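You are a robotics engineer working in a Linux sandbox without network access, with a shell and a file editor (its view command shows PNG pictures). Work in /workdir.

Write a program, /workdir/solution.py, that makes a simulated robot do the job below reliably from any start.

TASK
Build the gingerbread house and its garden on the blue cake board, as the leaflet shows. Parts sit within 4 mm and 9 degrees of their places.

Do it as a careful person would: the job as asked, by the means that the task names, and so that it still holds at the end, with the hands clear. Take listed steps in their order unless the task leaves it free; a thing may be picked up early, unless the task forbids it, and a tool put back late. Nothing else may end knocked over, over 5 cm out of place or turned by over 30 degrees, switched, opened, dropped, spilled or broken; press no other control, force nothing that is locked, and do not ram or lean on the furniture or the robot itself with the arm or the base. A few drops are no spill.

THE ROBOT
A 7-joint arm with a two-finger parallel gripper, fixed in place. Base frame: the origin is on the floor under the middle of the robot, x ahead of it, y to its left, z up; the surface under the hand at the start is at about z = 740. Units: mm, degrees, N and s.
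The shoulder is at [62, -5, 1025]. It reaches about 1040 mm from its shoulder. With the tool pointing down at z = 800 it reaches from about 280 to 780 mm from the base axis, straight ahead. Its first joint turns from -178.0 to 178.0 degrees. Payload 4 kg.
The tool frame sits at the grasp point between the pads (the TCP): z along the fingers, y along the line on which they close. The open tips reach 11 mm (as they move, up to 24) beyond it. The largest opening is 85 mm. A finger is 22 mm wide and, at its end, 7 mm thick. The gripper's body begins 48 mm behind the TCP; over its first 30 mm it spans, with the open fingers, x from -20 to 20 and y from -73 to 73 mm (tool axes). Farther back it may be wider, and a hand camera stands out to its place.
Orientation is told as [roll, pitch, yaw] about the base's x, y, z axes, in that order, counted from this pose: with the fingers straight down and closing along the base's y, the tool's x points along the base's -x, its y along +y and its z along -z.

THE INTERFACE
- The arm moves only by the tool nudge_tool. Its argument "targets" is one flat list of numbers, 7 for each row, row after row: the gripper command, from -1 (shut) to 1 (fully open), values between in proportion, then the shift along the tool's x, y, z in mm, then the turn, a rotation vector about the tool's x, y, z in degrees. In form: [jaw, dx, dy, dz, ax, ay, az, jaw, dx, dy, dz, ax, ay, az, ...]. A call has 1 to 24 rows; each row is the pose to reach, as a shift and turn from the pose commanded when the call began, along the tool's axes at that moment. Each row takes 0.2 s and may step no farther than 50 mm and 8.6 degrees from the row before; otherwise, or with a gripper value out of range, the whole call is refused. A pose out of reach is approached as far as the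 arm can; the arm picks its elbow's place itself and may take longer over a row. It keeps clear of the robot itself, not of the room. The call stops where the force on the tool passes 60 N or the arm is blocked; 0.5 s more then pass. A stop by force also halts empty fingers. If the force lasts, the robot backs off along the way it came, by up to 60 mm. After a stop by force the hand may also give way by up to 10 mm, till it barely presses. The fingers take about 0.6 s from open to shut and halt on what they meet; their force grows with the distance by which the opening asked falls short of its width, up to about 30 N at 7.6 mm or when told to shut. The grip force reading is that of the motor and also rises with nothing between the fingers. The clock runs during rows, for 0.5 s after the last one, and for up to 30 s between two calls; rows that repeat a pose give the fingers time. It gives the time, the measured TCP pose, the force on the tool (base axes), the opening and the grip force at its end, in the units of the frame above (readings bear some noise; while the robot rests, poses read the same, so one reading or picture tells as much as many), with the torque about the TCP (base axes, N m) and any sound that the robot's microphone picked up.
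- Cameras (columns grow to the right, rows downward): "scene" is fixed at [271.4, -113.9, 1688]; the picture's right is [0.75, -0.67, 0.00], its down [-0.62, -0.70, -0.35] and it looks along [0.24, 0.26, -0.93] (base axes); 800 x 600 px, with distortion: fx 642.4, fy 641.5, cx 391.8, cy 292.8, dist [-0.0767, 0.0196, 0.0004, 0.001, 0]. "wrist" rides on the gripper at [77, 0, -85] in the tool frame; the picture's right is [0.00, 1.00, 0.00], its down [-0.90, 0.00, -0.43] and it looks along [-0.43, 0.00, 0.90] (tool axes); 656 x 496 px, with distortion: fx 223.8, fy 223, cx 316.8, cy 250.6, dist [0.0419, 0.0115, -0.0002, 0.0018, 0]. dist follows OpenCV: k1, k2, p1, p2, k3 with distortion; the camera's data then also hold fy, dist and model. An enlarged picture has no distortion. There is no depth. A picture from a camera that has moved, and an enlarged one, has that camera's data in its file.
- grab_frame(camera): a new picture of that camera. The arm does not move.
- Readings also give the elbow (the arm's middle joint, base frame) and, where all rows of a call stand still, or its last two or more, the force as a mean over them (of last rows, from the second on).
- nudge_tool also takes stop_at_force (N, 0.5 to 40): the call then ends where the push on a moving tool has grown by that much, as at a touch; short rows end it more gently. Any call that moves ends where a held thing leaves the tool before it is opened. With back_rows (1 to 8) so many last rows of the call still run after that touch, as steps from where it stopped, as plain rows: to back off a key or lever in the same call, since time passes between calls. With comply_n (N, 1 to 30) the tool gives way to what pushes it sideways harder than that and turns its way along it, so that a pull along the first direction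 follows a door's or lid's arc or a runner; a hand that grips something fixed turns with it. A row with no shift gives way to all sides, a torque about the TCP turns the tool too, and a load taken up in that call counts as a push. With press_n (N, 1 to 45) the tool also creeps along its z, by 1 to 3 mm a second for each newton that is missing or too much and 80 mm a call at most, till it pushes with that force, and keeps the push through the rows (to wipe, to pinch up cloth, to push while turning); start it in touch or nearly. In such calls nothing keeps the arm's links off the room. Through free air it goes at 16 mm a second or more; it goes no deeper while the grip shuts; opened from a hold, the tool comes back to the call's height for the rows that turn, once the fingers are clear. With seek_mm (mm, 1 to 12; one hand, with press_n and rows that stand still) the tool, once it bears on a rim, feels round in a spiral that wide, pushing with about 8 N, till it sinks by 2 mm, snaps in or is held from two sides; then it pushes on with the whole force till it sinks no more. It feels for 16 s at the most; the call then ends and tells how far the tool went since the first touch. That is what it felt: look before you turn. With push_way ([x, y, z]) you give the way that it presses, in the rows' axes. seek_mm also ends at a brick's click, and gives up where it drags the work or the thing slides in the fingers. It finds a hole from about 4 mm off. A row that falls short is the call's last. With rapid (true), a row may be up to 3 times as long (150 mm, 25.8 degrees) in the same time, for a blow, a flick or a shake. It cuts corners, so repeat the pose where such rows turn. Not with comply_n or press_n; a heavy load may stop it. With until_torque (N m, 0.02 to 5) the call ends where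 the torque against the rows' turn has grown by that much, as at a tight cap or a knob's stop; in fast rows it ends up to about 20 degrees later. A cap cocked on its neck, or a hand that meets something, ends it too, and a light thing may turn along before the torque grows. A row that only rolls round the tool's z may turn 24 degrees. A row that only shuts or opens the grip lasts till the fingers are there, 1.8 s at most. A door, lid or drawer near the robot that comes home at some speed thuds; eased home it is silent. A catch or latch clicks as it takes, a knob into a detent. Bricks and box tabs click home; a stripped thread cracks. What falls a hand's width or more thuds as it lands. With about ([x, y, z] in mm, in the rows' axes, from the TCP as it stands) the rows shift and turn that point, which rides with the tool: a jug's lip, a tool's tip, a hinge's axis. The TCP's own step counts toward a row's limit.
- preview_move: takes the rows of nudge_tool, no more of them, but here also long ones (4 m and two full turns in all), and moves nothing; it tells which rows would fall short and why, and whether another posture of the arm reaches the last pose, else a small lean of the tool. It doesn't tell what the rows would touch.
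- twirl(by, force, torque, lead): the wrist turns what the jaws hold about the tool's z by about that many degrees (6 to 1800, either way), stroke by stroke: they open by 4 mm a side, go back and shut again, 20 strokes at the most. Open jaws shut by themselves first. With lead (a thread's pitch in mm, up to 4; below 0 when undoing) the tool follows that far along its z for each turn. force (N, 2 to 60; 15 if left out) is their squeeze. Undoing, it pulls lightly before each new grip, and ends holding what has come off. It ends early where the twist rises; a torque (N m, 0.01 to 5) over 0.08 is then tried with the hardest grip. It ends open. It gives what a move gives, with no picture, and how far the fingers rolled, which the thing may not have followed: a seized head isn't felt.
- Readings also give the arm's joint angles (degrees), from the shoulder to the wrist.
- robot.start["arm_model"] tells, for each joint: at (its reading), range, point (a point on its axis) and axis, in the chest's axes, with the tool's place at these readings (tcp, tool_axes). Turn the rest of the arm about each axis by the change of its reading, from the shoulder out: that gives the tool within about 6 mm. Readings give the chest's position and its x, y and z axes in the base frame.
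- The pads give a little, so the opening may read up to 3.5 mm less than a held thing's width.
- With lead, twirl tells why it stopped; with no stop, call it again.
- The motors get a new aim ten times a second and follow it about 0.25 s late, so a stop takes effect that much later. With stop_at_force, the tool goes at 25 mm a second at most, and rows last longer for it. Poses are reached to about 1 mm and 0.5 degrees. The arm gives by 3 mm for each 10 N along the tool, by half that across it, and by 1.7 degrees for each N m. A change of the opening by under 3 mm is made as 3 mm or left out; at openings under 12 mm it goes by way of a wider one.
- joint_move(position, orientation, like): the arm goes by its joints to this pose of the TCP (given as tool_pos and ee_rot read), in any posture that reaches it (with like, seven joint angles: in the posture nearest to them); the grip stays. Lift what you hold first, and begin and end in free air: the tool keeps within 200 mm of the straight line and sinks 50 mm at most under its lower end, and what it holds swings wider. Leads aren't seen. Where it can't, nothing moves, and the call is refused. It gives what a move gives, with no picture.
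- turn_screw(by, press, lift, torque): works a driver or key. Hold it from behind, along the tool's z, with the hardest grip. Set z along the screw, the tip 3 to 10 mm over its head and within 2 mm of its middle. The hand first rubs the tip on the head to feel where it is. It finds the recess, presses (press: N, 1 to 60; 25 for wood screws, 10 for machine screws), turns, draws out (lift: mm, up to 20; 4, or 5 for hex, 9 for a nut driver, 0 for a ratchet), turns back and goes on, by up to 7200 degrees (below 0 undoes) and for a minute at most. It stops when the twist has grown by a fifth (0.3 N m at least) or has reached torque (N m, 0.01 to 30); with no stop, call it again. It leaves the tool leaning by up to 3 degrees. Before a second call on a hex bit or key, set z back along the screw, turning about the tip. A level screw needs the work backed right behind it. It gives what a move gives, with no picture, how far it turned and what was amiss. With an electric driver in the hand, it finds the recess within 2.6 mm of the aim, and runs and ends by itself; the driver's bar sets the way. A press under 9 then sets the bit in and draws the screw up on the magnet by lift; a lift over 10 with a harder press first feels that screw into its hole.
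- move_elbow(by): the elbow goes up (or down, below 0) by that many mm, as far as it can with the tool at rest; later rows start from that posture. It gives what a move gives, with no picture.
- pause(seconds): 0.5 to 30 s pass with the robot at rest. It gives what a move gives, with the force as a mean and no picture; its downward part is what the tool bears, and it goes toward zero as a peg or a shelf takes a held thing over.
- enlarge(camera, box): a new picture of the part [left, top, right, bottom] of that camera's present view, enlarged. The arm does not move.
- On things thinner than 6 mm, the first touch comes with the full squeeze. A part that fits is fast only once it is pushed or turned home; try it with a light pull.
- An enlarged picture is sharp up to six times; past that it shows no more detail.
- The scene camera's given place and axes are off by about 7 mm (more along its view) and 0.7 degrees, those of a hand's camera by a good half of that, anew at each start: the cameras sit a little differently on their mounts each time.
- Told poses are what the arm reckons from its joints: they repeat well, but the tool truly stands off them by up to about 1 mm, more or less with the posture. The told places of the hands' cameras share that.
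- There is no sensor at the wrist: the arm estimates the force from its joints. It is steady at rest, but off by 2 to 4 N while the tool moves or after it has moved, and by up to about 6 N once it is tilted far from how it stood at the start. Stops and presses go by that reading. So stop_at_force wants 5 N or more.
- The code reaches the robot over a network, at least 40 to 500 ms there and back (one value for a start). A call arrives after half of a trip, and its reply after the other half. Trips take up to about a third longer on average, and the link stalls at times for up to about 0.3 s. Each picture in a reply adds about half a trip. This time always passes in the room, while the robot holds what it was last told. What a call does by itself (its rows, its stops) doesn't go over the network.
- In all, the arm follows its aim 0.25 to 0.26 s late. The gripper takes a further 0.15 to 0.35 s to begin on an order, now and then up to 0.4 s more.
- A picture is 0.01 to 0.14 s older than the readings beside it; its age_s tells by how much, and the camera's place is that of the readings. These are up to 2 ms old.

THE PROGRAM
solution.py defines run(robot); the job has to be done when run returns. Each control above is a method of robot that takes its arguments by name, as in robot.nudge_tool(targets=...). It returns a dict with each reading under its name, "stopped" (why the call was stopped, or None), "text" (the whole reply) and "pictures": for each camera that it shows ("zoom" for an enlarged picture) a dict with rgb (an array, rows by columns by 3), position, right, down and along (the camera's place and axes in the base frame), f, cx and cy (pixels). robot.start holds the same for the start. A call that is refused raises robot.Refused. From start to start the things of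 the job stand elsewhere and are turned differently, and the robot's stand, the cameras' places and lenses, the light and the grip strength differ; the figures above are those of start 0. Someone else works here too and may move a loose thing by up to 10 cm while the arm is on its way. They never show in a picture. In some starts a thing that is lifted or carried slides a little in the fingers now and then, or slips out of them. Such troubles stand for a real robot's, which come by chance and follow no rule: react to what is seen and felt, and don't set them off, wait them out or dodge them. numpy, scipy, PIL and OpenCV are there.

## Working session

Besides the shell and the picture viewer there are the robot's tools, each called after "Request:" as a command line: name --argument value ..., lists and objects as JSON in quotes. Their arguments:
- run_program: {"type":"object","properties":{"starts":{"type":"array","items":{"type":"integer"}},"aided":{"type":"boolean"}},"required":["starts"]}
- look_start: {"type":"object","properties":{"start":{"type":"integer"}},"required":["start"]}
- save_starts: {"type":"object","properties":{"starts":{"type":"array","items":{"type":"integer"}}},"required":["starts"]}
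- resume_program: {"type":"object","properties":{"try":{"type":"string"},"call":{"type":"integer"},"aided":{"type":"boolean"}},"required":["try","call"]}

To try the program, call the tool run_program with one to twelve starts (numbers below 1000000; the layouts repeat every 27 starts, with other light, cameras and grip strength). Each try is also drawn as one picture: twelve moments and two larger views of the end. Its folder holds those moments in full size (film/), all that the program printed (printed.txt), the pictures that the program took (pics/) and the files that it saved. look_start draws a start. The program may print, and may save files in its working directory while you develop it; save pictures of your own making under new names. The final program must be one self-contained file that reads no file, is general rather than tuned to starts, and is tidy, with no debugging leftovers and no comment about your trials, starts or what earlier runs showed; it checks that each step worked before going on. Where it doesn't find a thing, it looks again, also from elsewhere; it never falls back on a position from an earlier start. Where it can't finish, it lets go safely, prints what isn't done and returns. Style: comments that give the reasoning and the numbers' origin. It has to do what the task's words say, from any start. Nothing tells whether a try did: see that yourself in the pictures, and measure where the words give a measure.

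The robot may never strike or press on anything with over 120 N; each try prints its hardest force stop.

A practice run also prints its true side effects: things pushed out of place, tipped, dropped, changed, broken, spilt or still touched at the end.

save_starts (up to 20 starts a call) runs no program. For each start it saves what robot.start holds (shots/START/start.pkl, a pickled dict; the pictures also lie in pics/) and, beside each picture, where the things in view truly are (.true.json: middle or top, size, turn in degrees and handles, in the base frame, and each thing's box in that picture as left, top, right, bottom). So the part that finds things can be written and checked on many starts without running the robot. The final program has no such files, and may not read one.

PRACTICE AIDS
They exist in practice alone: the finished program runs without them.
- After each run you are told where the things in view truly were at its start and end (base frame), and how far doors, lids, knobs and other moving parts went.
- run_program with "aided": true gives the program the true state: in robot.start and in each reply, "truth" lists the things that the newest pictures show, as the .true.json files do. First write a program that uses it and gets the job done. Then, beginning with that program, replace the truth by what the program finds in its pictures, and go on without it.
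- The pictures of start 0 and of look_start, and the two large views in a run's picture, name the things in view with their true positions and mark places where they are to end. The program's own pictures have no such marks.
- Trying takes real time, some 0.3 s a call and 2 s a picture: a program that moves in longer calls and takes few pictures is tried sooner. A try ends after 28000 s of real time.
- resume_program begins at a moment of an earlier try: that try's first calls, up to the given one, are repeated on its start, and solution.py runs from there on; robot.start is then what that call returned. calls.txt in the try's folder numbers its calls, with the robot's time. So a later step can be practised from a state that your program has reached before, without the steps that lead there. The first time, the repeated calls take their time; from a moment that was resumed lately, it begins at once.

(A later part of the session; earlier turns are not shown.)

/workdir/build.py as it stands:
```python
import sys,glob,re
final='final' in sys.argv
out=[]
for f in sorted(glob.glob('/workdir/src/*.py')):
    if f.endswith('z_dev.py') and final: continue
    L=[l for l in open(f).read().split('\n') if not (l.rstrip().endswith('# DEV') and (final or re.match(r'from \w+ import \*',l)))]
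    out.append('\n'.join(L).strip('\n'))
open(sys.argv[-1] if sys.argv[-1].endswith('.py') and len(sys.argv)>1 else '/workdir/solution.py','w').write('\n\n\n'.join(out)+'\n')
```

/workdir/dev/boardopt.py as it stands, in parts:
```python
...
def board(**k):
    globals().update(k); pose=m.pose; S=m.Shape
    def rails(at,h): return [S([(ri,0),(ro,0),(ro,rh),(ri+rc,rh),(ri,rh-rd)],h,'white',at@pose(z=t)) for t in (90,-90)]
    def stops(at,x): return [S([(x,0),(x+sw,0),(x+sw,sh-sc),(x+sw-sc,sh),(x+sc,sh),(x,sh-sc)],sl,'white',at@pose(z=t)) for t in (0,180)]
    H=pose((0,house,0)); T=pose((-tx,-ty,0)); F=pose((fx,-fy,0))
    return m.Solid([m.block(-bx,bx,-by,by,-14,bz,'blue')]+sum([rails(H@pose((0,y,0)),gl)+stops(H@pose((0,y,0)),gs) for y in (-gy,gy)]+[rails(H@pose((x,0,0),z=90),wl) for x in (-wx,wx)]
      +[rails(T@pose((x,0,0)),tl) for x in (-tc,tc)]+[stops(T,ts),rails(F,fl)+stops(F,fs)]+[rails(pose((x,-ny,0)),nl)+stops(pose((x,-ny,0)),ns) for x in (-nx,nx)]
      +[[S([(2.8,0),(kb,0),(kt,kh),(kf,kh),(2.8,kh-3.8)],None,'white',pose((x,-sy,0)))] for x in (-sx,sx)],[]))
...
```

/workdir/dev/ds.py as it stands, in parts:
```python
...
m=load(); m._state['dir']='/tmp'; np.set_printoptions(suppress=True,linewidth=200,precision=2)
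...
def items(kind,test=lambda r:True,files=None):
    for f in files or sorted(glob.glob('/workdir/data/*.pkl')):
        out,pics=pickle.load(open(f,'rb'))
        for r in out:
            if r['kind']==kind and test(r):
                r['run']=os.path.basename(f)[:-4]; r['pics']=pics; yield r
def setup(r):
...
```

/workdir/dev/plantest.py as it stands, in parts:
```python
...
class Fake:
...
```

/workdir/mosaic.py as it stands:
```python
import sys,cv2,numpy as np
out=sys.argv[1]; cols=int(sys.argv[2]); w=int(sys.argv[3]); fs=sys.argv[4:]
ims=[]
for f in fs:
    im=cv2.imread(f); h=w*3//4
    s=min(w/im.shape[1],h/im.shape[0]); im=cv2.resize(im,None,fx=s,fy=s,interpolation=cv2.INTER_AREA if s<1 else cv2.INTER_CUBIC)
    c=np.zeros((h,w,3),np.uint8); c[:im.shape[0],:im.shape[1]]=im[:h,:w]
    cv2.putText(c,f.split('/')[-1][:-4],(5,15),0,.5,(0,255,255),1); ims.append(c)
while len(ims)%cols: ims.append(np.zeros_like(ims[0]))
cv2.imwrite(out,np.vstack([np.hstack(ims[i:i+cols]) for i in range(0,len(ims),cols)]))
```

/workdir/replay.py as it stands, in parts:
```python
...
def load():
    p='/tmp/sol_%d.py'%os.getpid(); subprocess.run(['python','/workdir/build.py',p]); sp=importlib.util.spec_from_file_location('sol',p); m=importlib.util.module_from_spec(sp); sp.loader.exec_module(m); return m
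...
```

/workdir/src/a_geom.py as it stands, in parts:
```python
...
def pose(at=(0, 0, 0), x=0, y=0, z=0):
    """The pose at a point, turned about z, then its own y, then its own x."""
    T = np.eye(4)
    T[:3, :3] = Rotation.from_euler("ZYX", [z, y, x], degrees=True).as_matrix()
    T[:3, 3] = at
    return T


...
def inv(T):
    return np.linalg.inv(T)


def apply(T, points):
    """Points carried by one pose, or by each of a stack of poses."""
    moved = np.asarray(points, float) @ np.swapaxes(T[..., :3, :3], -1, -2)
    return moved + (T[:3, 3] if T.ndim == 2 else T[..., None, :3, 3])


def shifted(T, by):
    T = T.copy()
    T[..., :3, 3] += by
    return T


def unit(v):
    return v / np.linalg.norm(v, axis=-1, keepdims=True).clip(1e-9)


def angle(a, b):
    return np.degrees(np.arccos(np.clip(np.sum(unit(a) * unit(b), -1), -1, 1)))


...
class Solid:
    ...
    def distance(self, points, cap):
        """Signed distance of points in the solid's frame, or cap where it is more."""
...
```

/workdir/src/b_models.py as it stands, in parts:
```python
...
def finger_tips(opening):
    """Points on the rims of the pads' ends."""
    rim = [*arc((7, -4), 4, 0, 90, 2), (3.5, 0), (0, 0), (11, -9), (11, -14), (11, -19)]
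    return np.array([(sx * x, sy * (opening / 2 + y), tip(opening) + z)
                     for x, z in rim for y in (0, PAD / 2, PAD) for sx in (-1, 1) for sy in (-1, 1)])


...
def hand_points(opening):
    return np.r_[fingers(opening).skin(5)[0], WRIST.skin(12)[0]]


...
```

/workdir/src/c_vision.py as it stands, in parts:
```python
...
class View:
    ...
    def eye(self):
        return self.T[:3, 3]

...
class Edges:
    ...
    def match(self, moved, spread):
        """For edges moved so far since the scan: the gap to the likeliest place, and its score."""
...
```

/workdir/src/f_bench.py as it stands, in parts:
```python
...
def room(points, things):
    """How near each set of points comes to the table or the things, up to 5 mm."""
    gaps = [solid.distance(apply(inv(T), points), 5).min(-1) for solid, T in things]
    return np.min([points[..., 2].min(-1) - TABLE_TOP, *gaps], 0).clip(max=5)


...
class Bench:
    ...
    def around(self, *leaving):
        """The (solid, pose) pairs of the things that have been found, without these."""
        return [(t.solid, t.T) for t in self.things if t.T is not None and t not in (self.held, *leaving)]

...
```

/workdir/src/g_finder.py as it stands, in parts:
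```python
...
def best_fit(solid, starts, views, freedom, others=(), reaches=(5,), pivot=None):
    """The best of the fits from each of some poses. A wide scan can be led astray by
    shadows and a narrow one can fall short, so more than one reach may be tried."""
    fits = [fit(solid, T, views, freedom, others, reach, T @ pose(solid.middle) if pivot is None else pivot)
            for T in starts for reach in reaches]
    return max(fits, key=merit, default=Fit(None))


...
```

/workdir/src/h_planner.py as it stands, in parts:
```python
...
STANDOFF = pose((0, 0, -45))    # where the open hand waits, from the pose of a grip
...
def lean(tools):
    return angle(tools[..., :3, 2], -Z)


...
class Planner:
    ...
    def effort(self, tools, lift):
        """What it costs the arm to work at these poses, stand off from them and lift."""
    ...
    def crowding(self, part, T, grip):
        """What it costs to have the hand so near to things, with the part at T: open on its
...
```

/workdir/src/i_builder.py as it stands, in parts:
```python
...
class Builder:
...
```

```bash
cd /workdir && cat > dev/boardz.py <<'EOF'
import sys; sys.path.insert(0,'/workdir/dev')
from ds import *
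run=None; res={}
for r in items('fit_board'):
    if r['run']!=run: run=r['run']; ref=r['things']['board']; print('==',run,ref[:3,3])
    v,=setup(r); place=r['place']; by['board'].T=ref
    loc=m.apply(m.inv(ref),place[:3,3]); loc[2]=0
    way=m.unit(m.apply(ref,loc)-v.eye); flat=m.unit(way*[1,1,0]); side=np.cross(m.Z,flat); A=np.array([flat,side,m.Z])
    out=[]
    for k,fr in enumerate([(2,2,.2,.03,.03,.5),(2,2,1.5,.03,.03,.5),(2,2,1.5,.15,.15,.3)]):
        f=m.best_fit(m.BOARD,[ref],[v],fr,b.around(b.board,b.leaflet),(1.2,3),m.pose(place[:3,3]))
        d=A@(m.apply(f.T,loc)-m.apply(ref,loc)); out.append('%s s%.2f'%(d,f.support)); res.setdefault((k,bool(r['held'])),[]).append(d)
    if r['held'] and len(sys.argv)>1: print(v.n,'%-18s'%r['held'],'view %2.0f'%m.angle(way,-m.Z),' | '.join(out))
for k,v in sorted(res.items()): print(k,np.mean(v,0),np.std(v,0))
EOF
python dev/boardz.py v 2>&1 | grep -A32 "start71\|^(0, F" | cut -c1-150
```

```text
== 033_start71 [238.4  464.46 753.86]
13 window gable       view 13 [-0.15 -0.21  0.06] s0.58 | [-0.16 -0.24  0.13] s0.58 | [-0.16 -0.23 -0.03] s0.58
14 window gable       view 13 [ 0.1  -0.29 -0.15] s0.60 | [ 0.12 -0.21 -0.35] s0.60 | [ 0.13 -0.19 -0.51] s0.60
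20 window gable       view 20 [-0.1  -0.21  0.1 ] s0.54 | [-0.14 -0.27  0.24] s0.55 | [-0.13 -0.28  0.26] s0.55
21 window gable       view 22 [-0.23 -0.16  0.03] s0.53 | [-0.24 -0.17  0.06] s0.53 | [-0.26 -0.18  0.11] s0.54
27 window gable       view 28 [-0.38 -0.24 -0.08] s0.58 | [-0.35 -0.21 -0.18] s0.58 | [-0.34 -0.18 -0.25] s0.58
28 window gable       view 30 [-0.52 -0.3  -0.01] s0.58 | [-0.51 -0.3  -0.02] s0.58 | [-0.51 -0.27 -0.08] s0.58
32 door gable         view 13 [ 0.17 -0.29 -0.1 ] s0.66 | [ 0.18 -0.25 -0.27] s0.65 | [ 0.18 -0.27 -0.27] s0.66
33 door gable         view 13 [ 0.01 -0.3  -0.14] s0.65 | [ 0.02 -0.25 -0.3 ] s0.66 | [ 0.01 -0.27 -0.3 ] s0.66
39 door gable         view 20 [-0.09  0.03 -0.1 ] s0.58 | [-0.06  0.05 -0.21] s0.58 | [-0.08  0.05 -0.2 ] s0.58
40 door gable         view 21 [ 0.07 -0.28 -0.13] s0.58 | [ 0.09 -0.24 -0.29] s0.58 | [ 0.07 -0.24 -0.24] s0.58
44 left side piece    view 18 [ 0.08 -0.06 -0.14] s0.54 | [ 0.17 -0.03 -0.39] s0.55 | [ 0.16 -0.   -0.55] s0.55
45 left side piece    view 18 [ 0.17 -0.04 -0.12] s0.52 | [ 0.28 -0.03 -0.34] s0.51 | [ 0.29 -0.01 -0.45] s0.52
49 right side piece   view 18 [ 0.1  -0.17 -0.05] s0.51 | [ 0.14 -0.18 -0.17] s0.51 | [ 0.2  -0.11 -0.52] s0.53
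50 right side piece   view 19 [ 0.05 -0.1  -0.11] s0.50 | [ 0.14 -0.11 -0.39] s0.49 | [ 0.22 -0.03 -0.7 ] s0.50
54 left roof          view 10 [-0.36 -0.36 -0.04] s0.60 | [-0.33 -0.35 -0.13] s0.60 | [-0.33 -0.37 -0.13] s0.60
55 left roof          view 11 [-0.27 -0.46 -0.05] s0.55 | [-0.22 -0.45 -0.18] s0.55 | [-0.22 -0.47 -0.19] s0.55
59 right roof         view 32 [-0.38 -0.15 -0.07] s0.53 | [-0.33 -0.09 -0.22] s0.52 | [-0.35 -0.1  -0.4 ] s0.53
60 right roof         view 34 [-0.52 -0.04 -0.05] s0.54 | [-0.47  0.   -0.17] s0.54 | [-0.48 -0.   -0.27] s0.54
66 chimney            view 17 [-0.23 -0.05 -0.02] s0.53 | [-0.16  0.01 -0.16] s0.53 | [-0.15 -0.01 -0.11] s0.53
67 chimney            view 18 [-0.51  0.02 -0.01] s0.57 | [-0.49  0.06 -0.08] s0.57 | [-0.49  0.04  0.  ] s0.57
71 forked tree half   view 24 [-0.12 -0.02 -0.12] s0.61 | [-0.   0.1 -0.5] s0.63 | [-0.   0.1 -0.5] s0.64
72 forked tree half   view 25 [-0.15 -0.34 -0.04] s0.61 | [-0.03 -0.2  -0.34] s0.61 | [-0.04 -0.19 -0.34] s0.61
78 forked tree half   view 33 [-0.36 -0.09 -0.13] s0.69 | [-0.22 -0.01 -0.38] s0.71 | [-0.21 -0.01 -0.4 ] s0.71
79 forked tree half   view 35 [-0.26 -0.03 -0.11] s0.60 | [-0.09  0.09 -0.42] s0.61 | [-0.06  0.12 -0.46] s0.61
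83 pointed tree half  view 17 [-0.22 -0.12 -0.04] s0.58 | [-0.15 -0.1  -0.18] s0.58 | [-0.17 -0.09 -0.11] s0.59
84 pointed tree half  view 20 [ 0.13 -0.15  0.01] s0.57 | [ 0.1  -0.15  0.05] s0.57 | [ 0.1  -0.15  0.08] s0.58
97 red lollipop       view 43 [-0.42 -0.22  0.01] s0.57 | [-0.47 -0.22  0.05] s0.57 | [-0.42 -0.22  0.02] s0.58
98 red lollipop       view 45 [-0.74  0.05 -0.03] s0.54 | [-0.69  0.06 -0.1 ] s0.54 | [-0.63  0.06 -0.12] s0.56
109 red lollipop       view 10 [-0.97 -0.26 -0.12] s0.53 | [-0.78 -0.26 -0.68] s0.57 | [-0.79 -0.25 -0.65] s0.57
110 red lollipop       view 11 [-0.85 -0.05 -0.11] s0.53 | [-0.7  -0.03 -0.51] s0.55 | [-0.72 -0.02 -0.47] s0.55
123 yellow lollipop    view 43 [-0.89 -0.3  -0.06] s0.55 | [-0.82 -0.28 -0.14] s0.55 | [-0.77 -0.28 -0.16] s0.58
124 yellow lollipop    view 46 [-0.75 -0.4  -0.01] s0.51 | [-0.73 -0.4  -0.03] s0.51 | [-0.73 -0.4  -0.01] s0.52
--
(0, False) [-0.2   0.   -0.05] [0.33 0.25 0.09]
(0, True) [-0.13 -0.   -0.09] [0.34 0.27 0.09]
(1, False) [-0.15  0.01 -0.18] [0.37 0.26 0.41]
(1, True) [-0.06 -0.02 -0.34] [0.31 0.24 0.32]
(2, False) [-0.15  0.01 -0.21] [0.37 0.26 0.4 ]
(2, True) [-0.06 -0.02 -0.38] [0.31 0.24 0.31]
```

```bash
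cd /workdir && grep -v "   arm" runs/033_start71/log.txt | awk -F'[[/]' '$2>=90 && $2<=275' | grep "plan\|take\|hold \|seated\|left \|pinch" | cut -c1-150; echo; grep -v "   arm" runs/033_start60/log.txt | awk -F'[[/]' '$2>=455' | grep "plan\|take\|hold \|seated\|\] left \|pinch" | cut -c1-150
```

```text
[107/35] take true-est [0.6 0.4 0.2] tilt 0/0 yaw -47.0/133
[112/35] pinch 7.00 0.75 7.10 3.10
[118/35] hold q1.00/1.00 s0.61 n72 [-0.18 -0.12 -0.4   0.07  0.03  0.03] true-est [ 0.2 -0.2  0. ] tilt 0/0 yaw -142.0/38
[121/36] hold q1.00/0.99 s0.62 n71 [-0.15 -0.08 -0.4   0.07  0.03  0.01] true-est [-0.1 -0.3  0.5] tilt 0/0 yaw -142.0/38
[124/36] seated 2.25 0.23
[133/38] left 4.20 4.23 TRUE [2.7 0.6 4. ] tilt 4
[144/40] plan window gable 0.01 board w 7.00 tilts 4.19 0.00
[148/41] take true-est [0.4 0.1 0.8] tilt 4/4 yaw -142.0/38
[154/41] pinch 7.00 0.75 7.10 2.90
[157/41] hold q1.00/1.00 s0.59 n45 [-0.29  0.06 -0.51 -0.18 -0.08 -0.07] true-est [-0.9 -0.2  0.2] tilt 0/0 yaw -142.0/38
[160/41] hold q1.00/1.00 s0.62 n49 [-0.24  0.06 -0.51 -0.19 -0.08 -0.07] true-est [-0.5  0.3  0.1] tilt 0/0 yaw -142.0/38
[163/42] seated 2.19 0.10
[171/44] left 4.33 4.26 TRUE [2.8 0.6 4. ] tilt 4
[179/46] plan window gable 0.54 board w 7.00 tilts 10.77 15.00
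[183/46] take true-est [-1.  -0.1  0.7] tilt 4/4 yaw -142.0/38
[188/46] pinch 7.00 0.75 7.10 3.40
[191/46] hold q0.94/0.45 s0.39 n56 [-0.36 -0.01 -0.22  0.01  0.06  0.06] true-est [-1.9  0.3 -0. ] tilt 0/0 yaw -142.0/38
[194/47] hold q0.92/0.57 s0.45 n54 [-0.31  0.02 -0.18  0.02  0.06  0.05] true-est [-2.1 -0.4  0.3] tilt 0/0 yaw -142.0/38
[197/47] seated 0.16 0.20
[205/49] left 0.58 0.58 TRUE [-0.1  0.2  0. ] tilt 0
[205/49] plan door gable 0.87 board w 7.00 tilts 15.09 15.00
[211/49] take true-est [0.7 0.2 0.1] tilt 0/0 yaw -47.0/133
[216/49] pinch 7.00 0.75 6.70 2.90
[222/49] hold q1.00/1.00 s0.58 n65 [-0.55 -0.14  0.64 -0.19  0.07 -0.09] true-est [-0.1  0.1  0.1] tilt 1/0 yaw -142.0/38
[225/50] hold q1.00/0.99 s0.58 n66 [-0.58 -0.17  0.71 -0.17  0.09 -0.1 ] true-est [-0.7  0.   0.3] tilt 1/0 yaw -142.0/38
[229/50] seated 2.24 0.21
[237/52] left 4.08 4.45 TRUE [2.6 0.2 4. ] tilt 4
[246/54] plan door gable 0.01 board w 7.00 tilts 4.27 0.00
[251/54] take true-est [-0.6 -0.5  0.5] tilt 4/4 yaw -142.0/38
[256/54] pinch 7.00 0.75 6.70 3.30
[259/55] hold q0.95/0.00 s0.60 n51 [-0.08  0.04  0.05 -0.06 -0.35  0.04] true-est [-0.5  0.1 -0.1] tilt 0/0 yaw -142.0/38
[262/55] hold q0.96/0.00 s0.59 n50 [-0.18 -0.02  0.04 -0.07 -0.34  0.03] true-est [-0.3 -0.3  0.5] tilt 0/0 yaw -142.0/38
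[266/55] seated 0.21 0.24
[274/57] left 0.80 0.37 TRUE [ 1.2 -0.   0. ] tilt 0
[274/57] plan left side piece 0.00 board w 7.00 tilts 0.11 0.00

[463/69] take true-est [-1.1 -0.4 -0.8] tilt 0/0 yaw -90.0/90
[467/69] pinch 7.00 0.75 6.70 3.30
[477/69] hold q1.00/1.00 s0.58 n35 [ 0.38  0.66 -0.09  0.03 -0.19 -0.01] true-est [-0.4 -0.4 -0.2] tilt 1/0 yaw 92.0/-88
[479/69] hold q0.93/0.00 s0.52 n29 [ 0.15  0.65 -0.09  0.04 -0.19 -0.02] true-est [-0.2 -0.2  0.1] tilt 1/0 yaw 92.0/-88
[482/70] seated 2.04 0.25
[488/71] left 4.29 6.06 TRUE [-1.  -1.2  3.4] tilt 6
[499/73] plan left fence 0.27 board w 7.00 tilts 6.38 0.00
[509/73] take true-est [ 0.5  0.1 -1.1] tilt 6/6 yaw 92.0/-88
[513/73] pinch 7.00 0.75 6.70 3.40
[523/74] hold q1.00/1.00 s0.62 n34 [ 0.13  0.55  0.31 -0.    0.31  0.23] true-est [ 0.2  0.5 -1.1] tilt 0/0 yaw -88.0/92
[526/74] hold q1.00/1.00 s0.56 n29 [0.2  0.57 0.33 0.01 0.31 0.24] true-est [-0.2  0.1 -1.2] tilt 0/0 yaw -88.0/92
[528/74] seated 1.21 0.22
[536/76] left 1.03 0.34 TRUE [-0.9 -1.2 -0.6] tilt 0
[536/76] plan right fence 0.15 board w 7.00 tilts 0.97 0.00
[549/76] take true-est [-0.9 -1.1 -0.9] tilt 0/1 yaw -90.0/90
[553/76] pinch 7.00 0.75 6.70 4.30
[565/76] hold q0.97/0.50 s0.60 n36 [-0.45  0.62  0.1   0.12  0.01  0.1 ] true-est [-0.4 -0.5 -0.4] tilt 0/0 yaw 92.0/-88
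[567/76] hold q0.96/1.00 s0.56 n29 [-0.52  0.64  0.11  0.13  0.01  0.11] true-est [-1.1  0.4  0.2] tilt 0/0 yaw 92.0/-88
[569/77] seated 1.84 0.12
[576/78] left 3.72 6.25 TRUE [-0.9 -0.9  3.4] tilt 6
[584/80] plan right fence 0.17 board w 7.00 tilts 6.37 0.00
[594/80] take true-est [ 0.2 -0.  -1.1] tilt 6/6 yaw 92.0/-88
[598/80] pinch 7.00 0.75 6.70 4.20
[611/80] hold q1.00/1.00 s0.63 n36 [ 0.2   0.57 -0.19  0.05  0.07  0.21] true-est [-0.   0.3 -1.1] tilt 0/0 yaw -88.0/92
[613/80] hold q1.00/1.00 s0.58 n29 [ 0.25  0.59 -0.18  0.04  0.07  0.22] true-est [-0.3 -0.1 -1.3] tilt 0/0 yaw -88.0/92
[615/80] seated 1.91 0.16
[624/82] left 3.85 6.40 TRUE [ 0.1 -0.   3.4] tilt 6
[632/84] plan right fence 0.67 board w 7.00 tilts 6.33 0.00
[637/84] take true-est [-0.2 -0.5 -0.9] tilt 6/6 yaw -88.0/92
[641/84] pinch 7.00 0.75 6.70 4.30
[644/84] hold q0.99/0.98 s0.57 n36 [-0.71  0.58 -0.15 -0.12  0.01  0.05] true-est [-1.   0.1 -1.5] tilt 0/0 yaw -88.0/92
[646/84] hold q0.99/0.98 s0.54 n29 [-0.66  0.57 -0.13 -0.1   0.01  0.04] true-est [-0.9  0.2 -1.7] tilt 0/0 yaw -88.0/92
[648/84] seated 1.14 0.21
[654/86] left 1.26 0.18 TRUE [ 0.2 -0.9 -0.6] tilt 0
```

```bash
cd /workdir && awk -F'[[/]' '($2>=116 && $2<=128) || ($2>=155 && $2<=166) || ($2>=222 && $2<=232)' runs/033_start71/log.txt | grep "arm\|seated" | cut -c1-170
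```

```text
[118/35]    arm [180.1, 534.5, 881.7] [0.1, 14.9, -142.1] o6.7 g2.3 F[1.2, 0.6, 0.2] q[87, 35, 7, 93, 10, 43, -51]   [-0.01 -0.3   0.15 -0.08 -0.13  0.05]
[121/36]    arm [180.1, 535.0, 869.0] [0.0, 14.9, -142.1] o6.7 g2.6 F[1.4, 1.3, 0.4] q[87, 36, 7, 94, 10, 41, -51]   [-0.13 -0.36  0.28  0.09 -0.07 -0.06]
[124/36]    arm [179.7, 534.8, 856.5] [0.0, 14.9, -142.0] o6.7 g2.6 F[-0.8, -0.9, 2.9] q[88, 37, 7, 94, 10, 39, -52]   [ 0.27 -0.29 -1.9   0.12 -0.07 -0.18]
[124/36] seated 2.25 0.23
[126/36]    arm [180.2, 534.7, 854.0] [0.0, 14.9, -142.0] o17.6 g0.1 F[0.8, 0.1, -0.5] q[88, 37, 7, 94, 10, 38, -52]   [-0.11  0.15  1.78  0.11 -0.07 -0.17]
[128/36]    arm [171.0, 527.8, 898.3] [0.0, 14.9, -142.0] o18.1 g0.0 F[1.4, 0.4, -1.0] q[88, 32, 6, 93, 10, 44, -52]   [ 0.25 -0.03 -0.05  0.1  -0.06 -0.15]
[157/41]    arm [182.1, 536.6, 881.6] [0.0, 0.0, -142.2] o6.7 g3.8 F[2.2, 1.9, -0.7] q[76, 41, -1, 78, 1, 61, -40]   [ 0.36 -0.08  1.06 -0.16  0.02 -0.09]
[160/41]    arm [183.0, 536.6, 869.5] [0.0, 0.0, -142.2] o6.7 g3.0 F[1.4, 1.7, -0.4] q[76, 42, -1, 79, 1, 59, -40]   [ 0.11  0.31  0.04 -0.18 -0.08 -0.04]
[163/42]    arm [182.9, 537.2, 856.7] [-0.1, 0.1, -142.2] o6.7 g2.8 F[0.5, 0.4, 4.1] q[77, 43, 0, 80, 0, 58, -39]   [ 0.32 -0.29 -1.86 -0.09  0.02 -0.02]
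[163/42] seated 2.19 0.10
[164/42]    arm [183.1, 536.7, 855.1] [-0.1, 0.0, -142.2] o17.6 g0.1 F[1.1, 0.7, -0.1] q[77, 43, 0, 80, 0, 57, -39]   [ 0.11  0.29  0.88 -0.08 -0.08 -0.02]
[222/49]    arm [228.7, 472.3, 882.9] [-0.3, 14.8, -142.3] o6.7 g3.5 F[2.1, 0.1, -0.6] q[78, 29, 4, 103, 12, 36, -46]   [-0.45  0.6   0.29  0.05 -0.11 -0.05]
[225/50]    arm [228.2, 472.8, 869.9] [-0.3, 14.8, -142.3] o6.7 g3.4 F[2.5, -0.4, 0.2] q[79, 30, 4, 104, 12, 34, -46]   [-0.18  0.29  0.47  0.08 -0.13  0.03]
[229/50]    arm [228.2, 473.3, 857.7] [-0.4, 14.9, -142.4] o6.7 g2.8 F[2.0, -0.4, 4.5] q[79, 31, 5, 105, 12, 32, -47]   [ 0.58 -0.15 -1.83  0.17 -0.01  0.13]
[229/50] seated 2.24 0.21
[230/50]    arm [228.0, 473.7, 855.7] [-0.3, 14.9, -142.4] o17.6 g0.1 F[2.5, 0.4, 0.3] q[79, 32, 5, 105, 12, 32, -47]   [ 0.03 -0.55  1.24  0.05 -0.01  0.12]
[232/50]    arm [218.6, 466.3, 899.4] [-0.4, 14.9, -142.3] o17.6 g0.0 F[1.6, 0.9, -0.1] q[80, 26, 4, 104, 12, 38, -47]   [-0.29 -0.51  0.41  0.18 -0.01  0.02]
```

```bash
cd /workdir && ls runs/033_start71/re | sed -n 12,45p | tr '\n' ' '; python mosaic.py /tmp/m.jpg 2 1000 runs/033_start71/re/014_* runs/033_start71/re/016_* runs/033_start71/re/028_* runs/033_start71/re/030_*
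```

```text
[ WARN:0@0.007] global loadsave.cpp:275 findDecoder imread_('runs/033_start71/re/014_*'): can't open/read file: check file path/integrity
Traceback (most recent call last):
  File "/workdir/mosaic.py", line 6, in <module>
    s=min(w/im.shape[1],h/im.shape[0]); im=cv2.resize(im,None,fx=s,fy=s,interpolation=cv2.INTER_AREA if s<1 else cv2.INTER_CUBIC)
            ^^^^^^^^
AttributeError: 'NoneType' object has no attribute 'shape'
```

View /tmp/m.jpg

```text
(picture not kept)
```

```bash
cd /workdir && python replay.py runs/033_start71 110 >/dev/null; ls runs/033_start71/re | sed -n 12,45p | tr '\n' ' '; python mosaic.py /tmp/m2.jpg 2 700 runs/033_start71/re/014_* runs/033_start71/re/016_* runs/033_start71/re/028_* runs/033_start71/re/030_*
```

```text
009_stock.jpg 010_stock.jpg 011_stock.jpg 012_take_window_gable.jpg 013_put_window_gable.jpg 014_put_window_gable.jpg 015_study_window_gable.jpg 016_study_window_gable.jpg 017_study_window_gable.jpg 018_study_window_gable.jpg 019_take_window_gable.jpg 020_put_window_gable.jpg 021_put_window_gable.jpg 022_study_window_gable.jpg 023_study_window_gable.jpg 024_study_window_gable.jpg 025_study_window_gable.jpg 026_take_window_gable.jpg 027_put_window_gable.jpg 028_put_window_gable.jpg 029_study_window_gable.jpg 030_study_window_gable.jpg 031_take_door_gable.jpg 032_put_door_gable.jpg 033_put_door_gable.jpg 034_study_door_gable.jpg 035_study_door_gable.jpg 036_study_door_gable.jpg 037_study_door_gable.jpg 038_take_door_gable.jpg 039_put_door_gable.jpg 040_put_door_gable.jpg log.txt 
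```

View /tmp/m2.jpg

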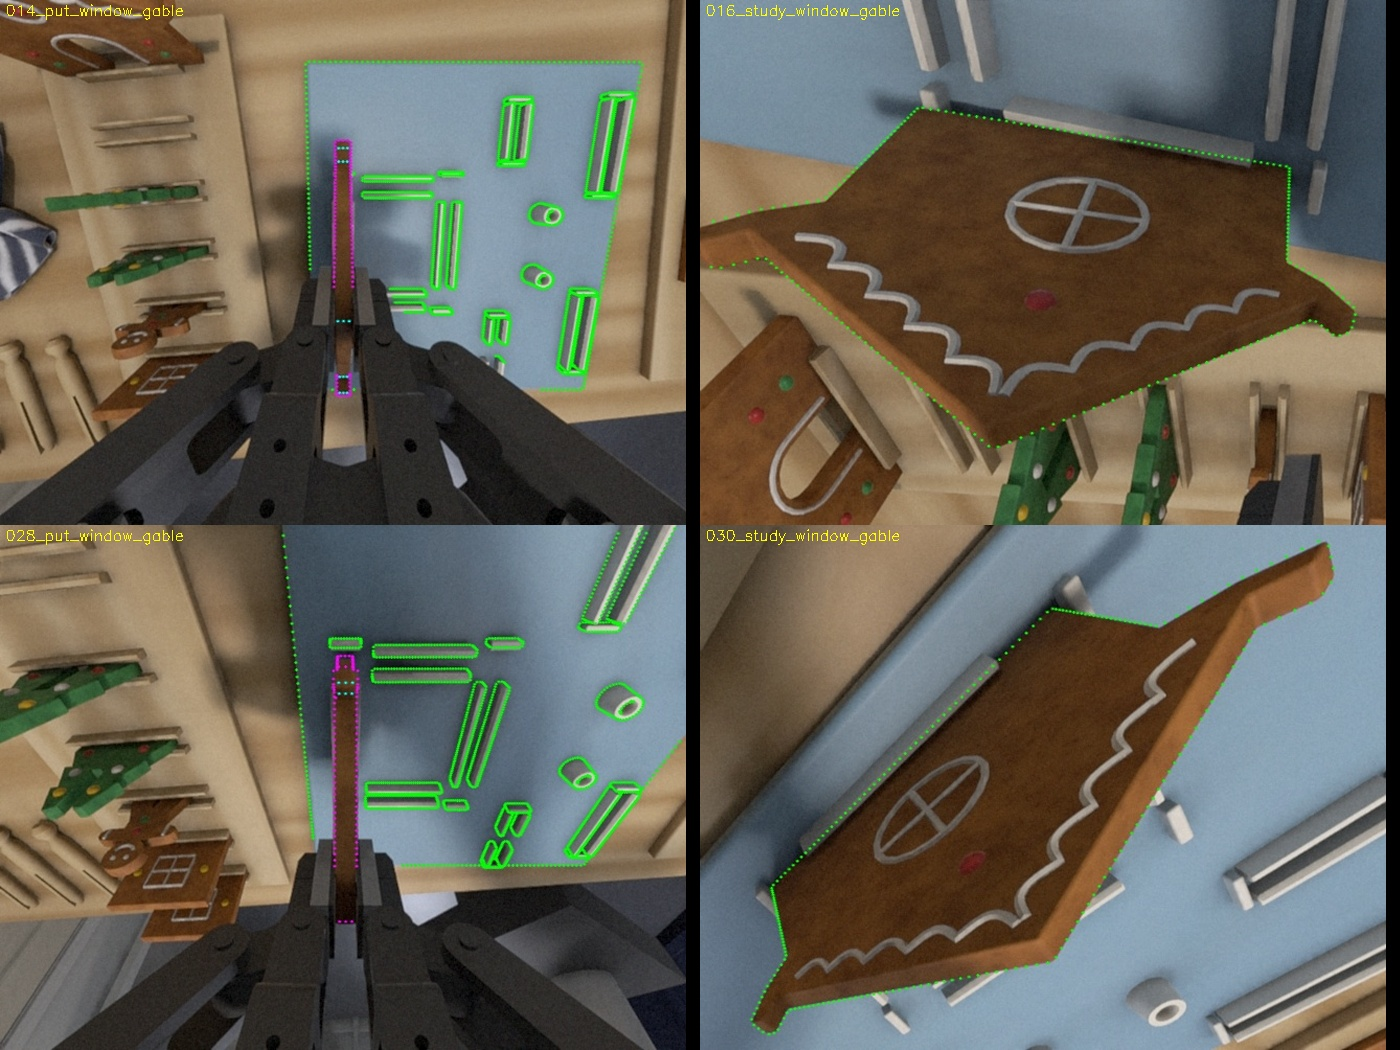

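```bash
cd /workdir && cat > dev/why.py <<'EOF'
"""why.py state part: for the least crowded grips, what is nearest to the hand"""
import sys; sys.path.insert(0,'/workdir/dev')
from plantest import *
import re
np.set_printoptions(suppress=True,precision=1,linewidth=200)
def load_state(name):
    B=m.Builder(Fake(int(re.match(r'\d+',name)[0]))); b=B.bench
    st=pickle.load(open(f'/workdir/dev/state{name}.pkl','rb')); by={t.name:t for t in b.things}
    for t in b.things: t.T,t.base=st[t.name][0],by.get(st[t.name][1])
    return B,by
if __name__=='__main__':
    B,by=load_state(sys.argv[1]); b,P=B.bench,B.planner; p=by[sys.argv[2]]
    print('at',p.T[:3,3],'axes',p.T[:3,:3].T,'in flat',m.apply(m.inv(b.flat.T),p.T[:3,3]),'in leaflet',m.apply(m.inv(b.leaflet.T),p.T[:3,3]),'in board',m.apply(m.inv(b.board.T),p.T[:3,3]))
    rows=[]
    for g in p.kind.grips:
        t=p.T@g.T
        if m.lean(t)>m.STEEPEST: continue
        tips=m.apply(t,m.finger_tips(g.wide))
        if m.room(tips,b.around())<-1: continue
        op=np.array([t@m.shifted(np.eye(4),s*m.STANDOFF[:3,3]) for s in (0,.2,.45,.7,1)]); pts=m.apply(op,m.hand_points(g.wide)).reshape(-1,3)
        gaps={x.name:x.solid.distance(m.apply(m.inv(x.T),pts),5).min() for x in b.things if x.T is not None}; gaps['table']=pts[:,2].min()-740
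        k=min(gaps,key=gaps.get); rows.append((-gaps[k],'tilt %2.0f z%s y%s w%.0f cost %.1f effort %.1f crowd %.1f  %s %.1f'%(m.lean(t),t[:3,2],t[:3,1],g.width,g.cost,P.effort(t[None],30)[0],P.crowding(p,p.T,g),k,gaps[k])))
    print(len(rows))
    for _,r in sorted(rows)[:int(sys.argv[3]) if len(sys.argv)>3 else 14]: print(r)
EOF
python dev/why.py 20b chimney; python dev/why.py 17b "yellow lollipop" 8
```

```text
at [687.3  82.1 755.7] axes [[ 0.  -0.  -1. ]
 [ 0.2  1.  -0. ]
 [ 1.  -0.2  0. ]] in flat [173.8   0.7   5.7] in leaflet [188.8 -63.7  15.7] in board [222.3 109.7   1.7]
72
tilt  1 z[ 0. -0. -1.] y[ 0.2  1.  -0. ] w22 cost 1.4 effort inf crowd 1.1  board 5.0
tilt  1 z[ 0. -0. -1.] y[ 0.2  1.  -0. ] w22 cost 1.9 effort inf crowd 0.9  board 5.0
tilt  1 z[ 0. -0. -1.] y[ 0.2  1.  -0. ] w22 cost 1.9 effort inf crowd 1.6  board 5.0
tilt  1 z[ 0. -0. -1.] y[ 0.2  1.  -0. ] w22 cost 2.3 effort inf crowd 1.1  board 5.0
tilt  1 z[ 0. -0. -1.] y[ 0.2  1.  -0. ] w22 cost 2.8 effort inf crowd 0.8  board 5.0
tilt  1 z[ 0. -0. -1.] y[ 0.2  1.  -0. ] w22 cost 2.8 effort inf crowd 1.7  board 5.0
tilt 19 z[-0.3  0.1 -0.9] y[ 0.2  1.  -0. ] w22 cost 1.4 effort inf crowd 1.8  board 5.0
tilt 19 z[-0.3  0.1 -0.9] y[ 0.2  1.  -0. ] w22 cost 1.9 effort inf crowd 1.5  board 5.0
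tilt 19 z[-0.3  0.1 -0.9] y[ 0.2  1.  -0. ] w22 cost 1.9 effort inf crowd 2.4  board 5.0
tilt 19 z[-0.3  0.1 -0.9] y[ 0.2  1.  -0. ] w22 cost 2.3 effort inf crowd 1.8  board 5.0
tilt 19 z[-0.3  0.1 -0.9] y[ 0.2  1.  -0. ] w22 cost 2.8 effort inf crowd 1.4  board 5.0
tilt 19 z[-0.3  0.1 -0.9] y[ 0.2  1.  -0. ] w22 cost 2.8 effort inf crowd 2.3  board 5.0
tilt  1 z[ 0. -0. -1.] y[-0.2 -1.   0. ] w22 cost 2.8 effort 0.0 crowd inf  leaflet -4.2
tilt  1 z[ 0. -0. -1.] y[-0.2 -1.   0. ] w22 cost 1.9 effort 0.0 crowd inf  leaflet -5.4
at [224.  429.4 764.7] axes [[-0.6 -0.   0.8]
 [-0.1  1.   0. ]
 [-0.8 -0.  -0.6]] in flat [-51.5 213.6  14.7] in leaflet [ -24.7 -285.1   24.7] in board [-33.1 -18.7  10.7]
286
tilt  5 z[ 0.1  0.  -1. ] y[-0.8 -0.6 -0.1] w20 cost 3.3 effort 0.5 crowd inf  pointed tree half -2.9
tilt  5 z[ 0.1  0.  -1. ] y[0.8 0.6 0.1] w20 cost 3.3 effort 0.0 crowd inf  pointed tree half -2.9
tilt 37 z[ 0.3  0.5 -0.8] y[ 0.7 -0.7 -0.1] w22 cost 1.6 effort inf crowd inf  pointed tree half -3.2
tilt 37 z[ 0.3  0.5 -0.8] y[ 0.7 -0.7 -0.1] w22 cost 2.7 effort inf crowd inf  pointed tree half -3.2
tilt 37 z[ 0.3  0.5 -0.8] y[-0.7  0.7  0.1] w22 cost 1.6 effort inf crowd inf  pointed tree half -3.2
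tilt 37 z[ 0.3  0.5 -0.8] y[-0.7  0.7  0.1] w22 cost 2.7 effort inf crowd inf  pointed tree half -3.2
tilt  5 z[ 0.1  0.  -1. ] y[-0.8 -0.6 -0.1] w20 cost 1.6 effort 0.5 crowd inf  left roof -3.2
tilt  5 z[ 0.1  0.  -1. ] y[0.8 0.6 0.1] w20 cost 1.6 effort 0.0 crowd inf  left roof -3.2
```

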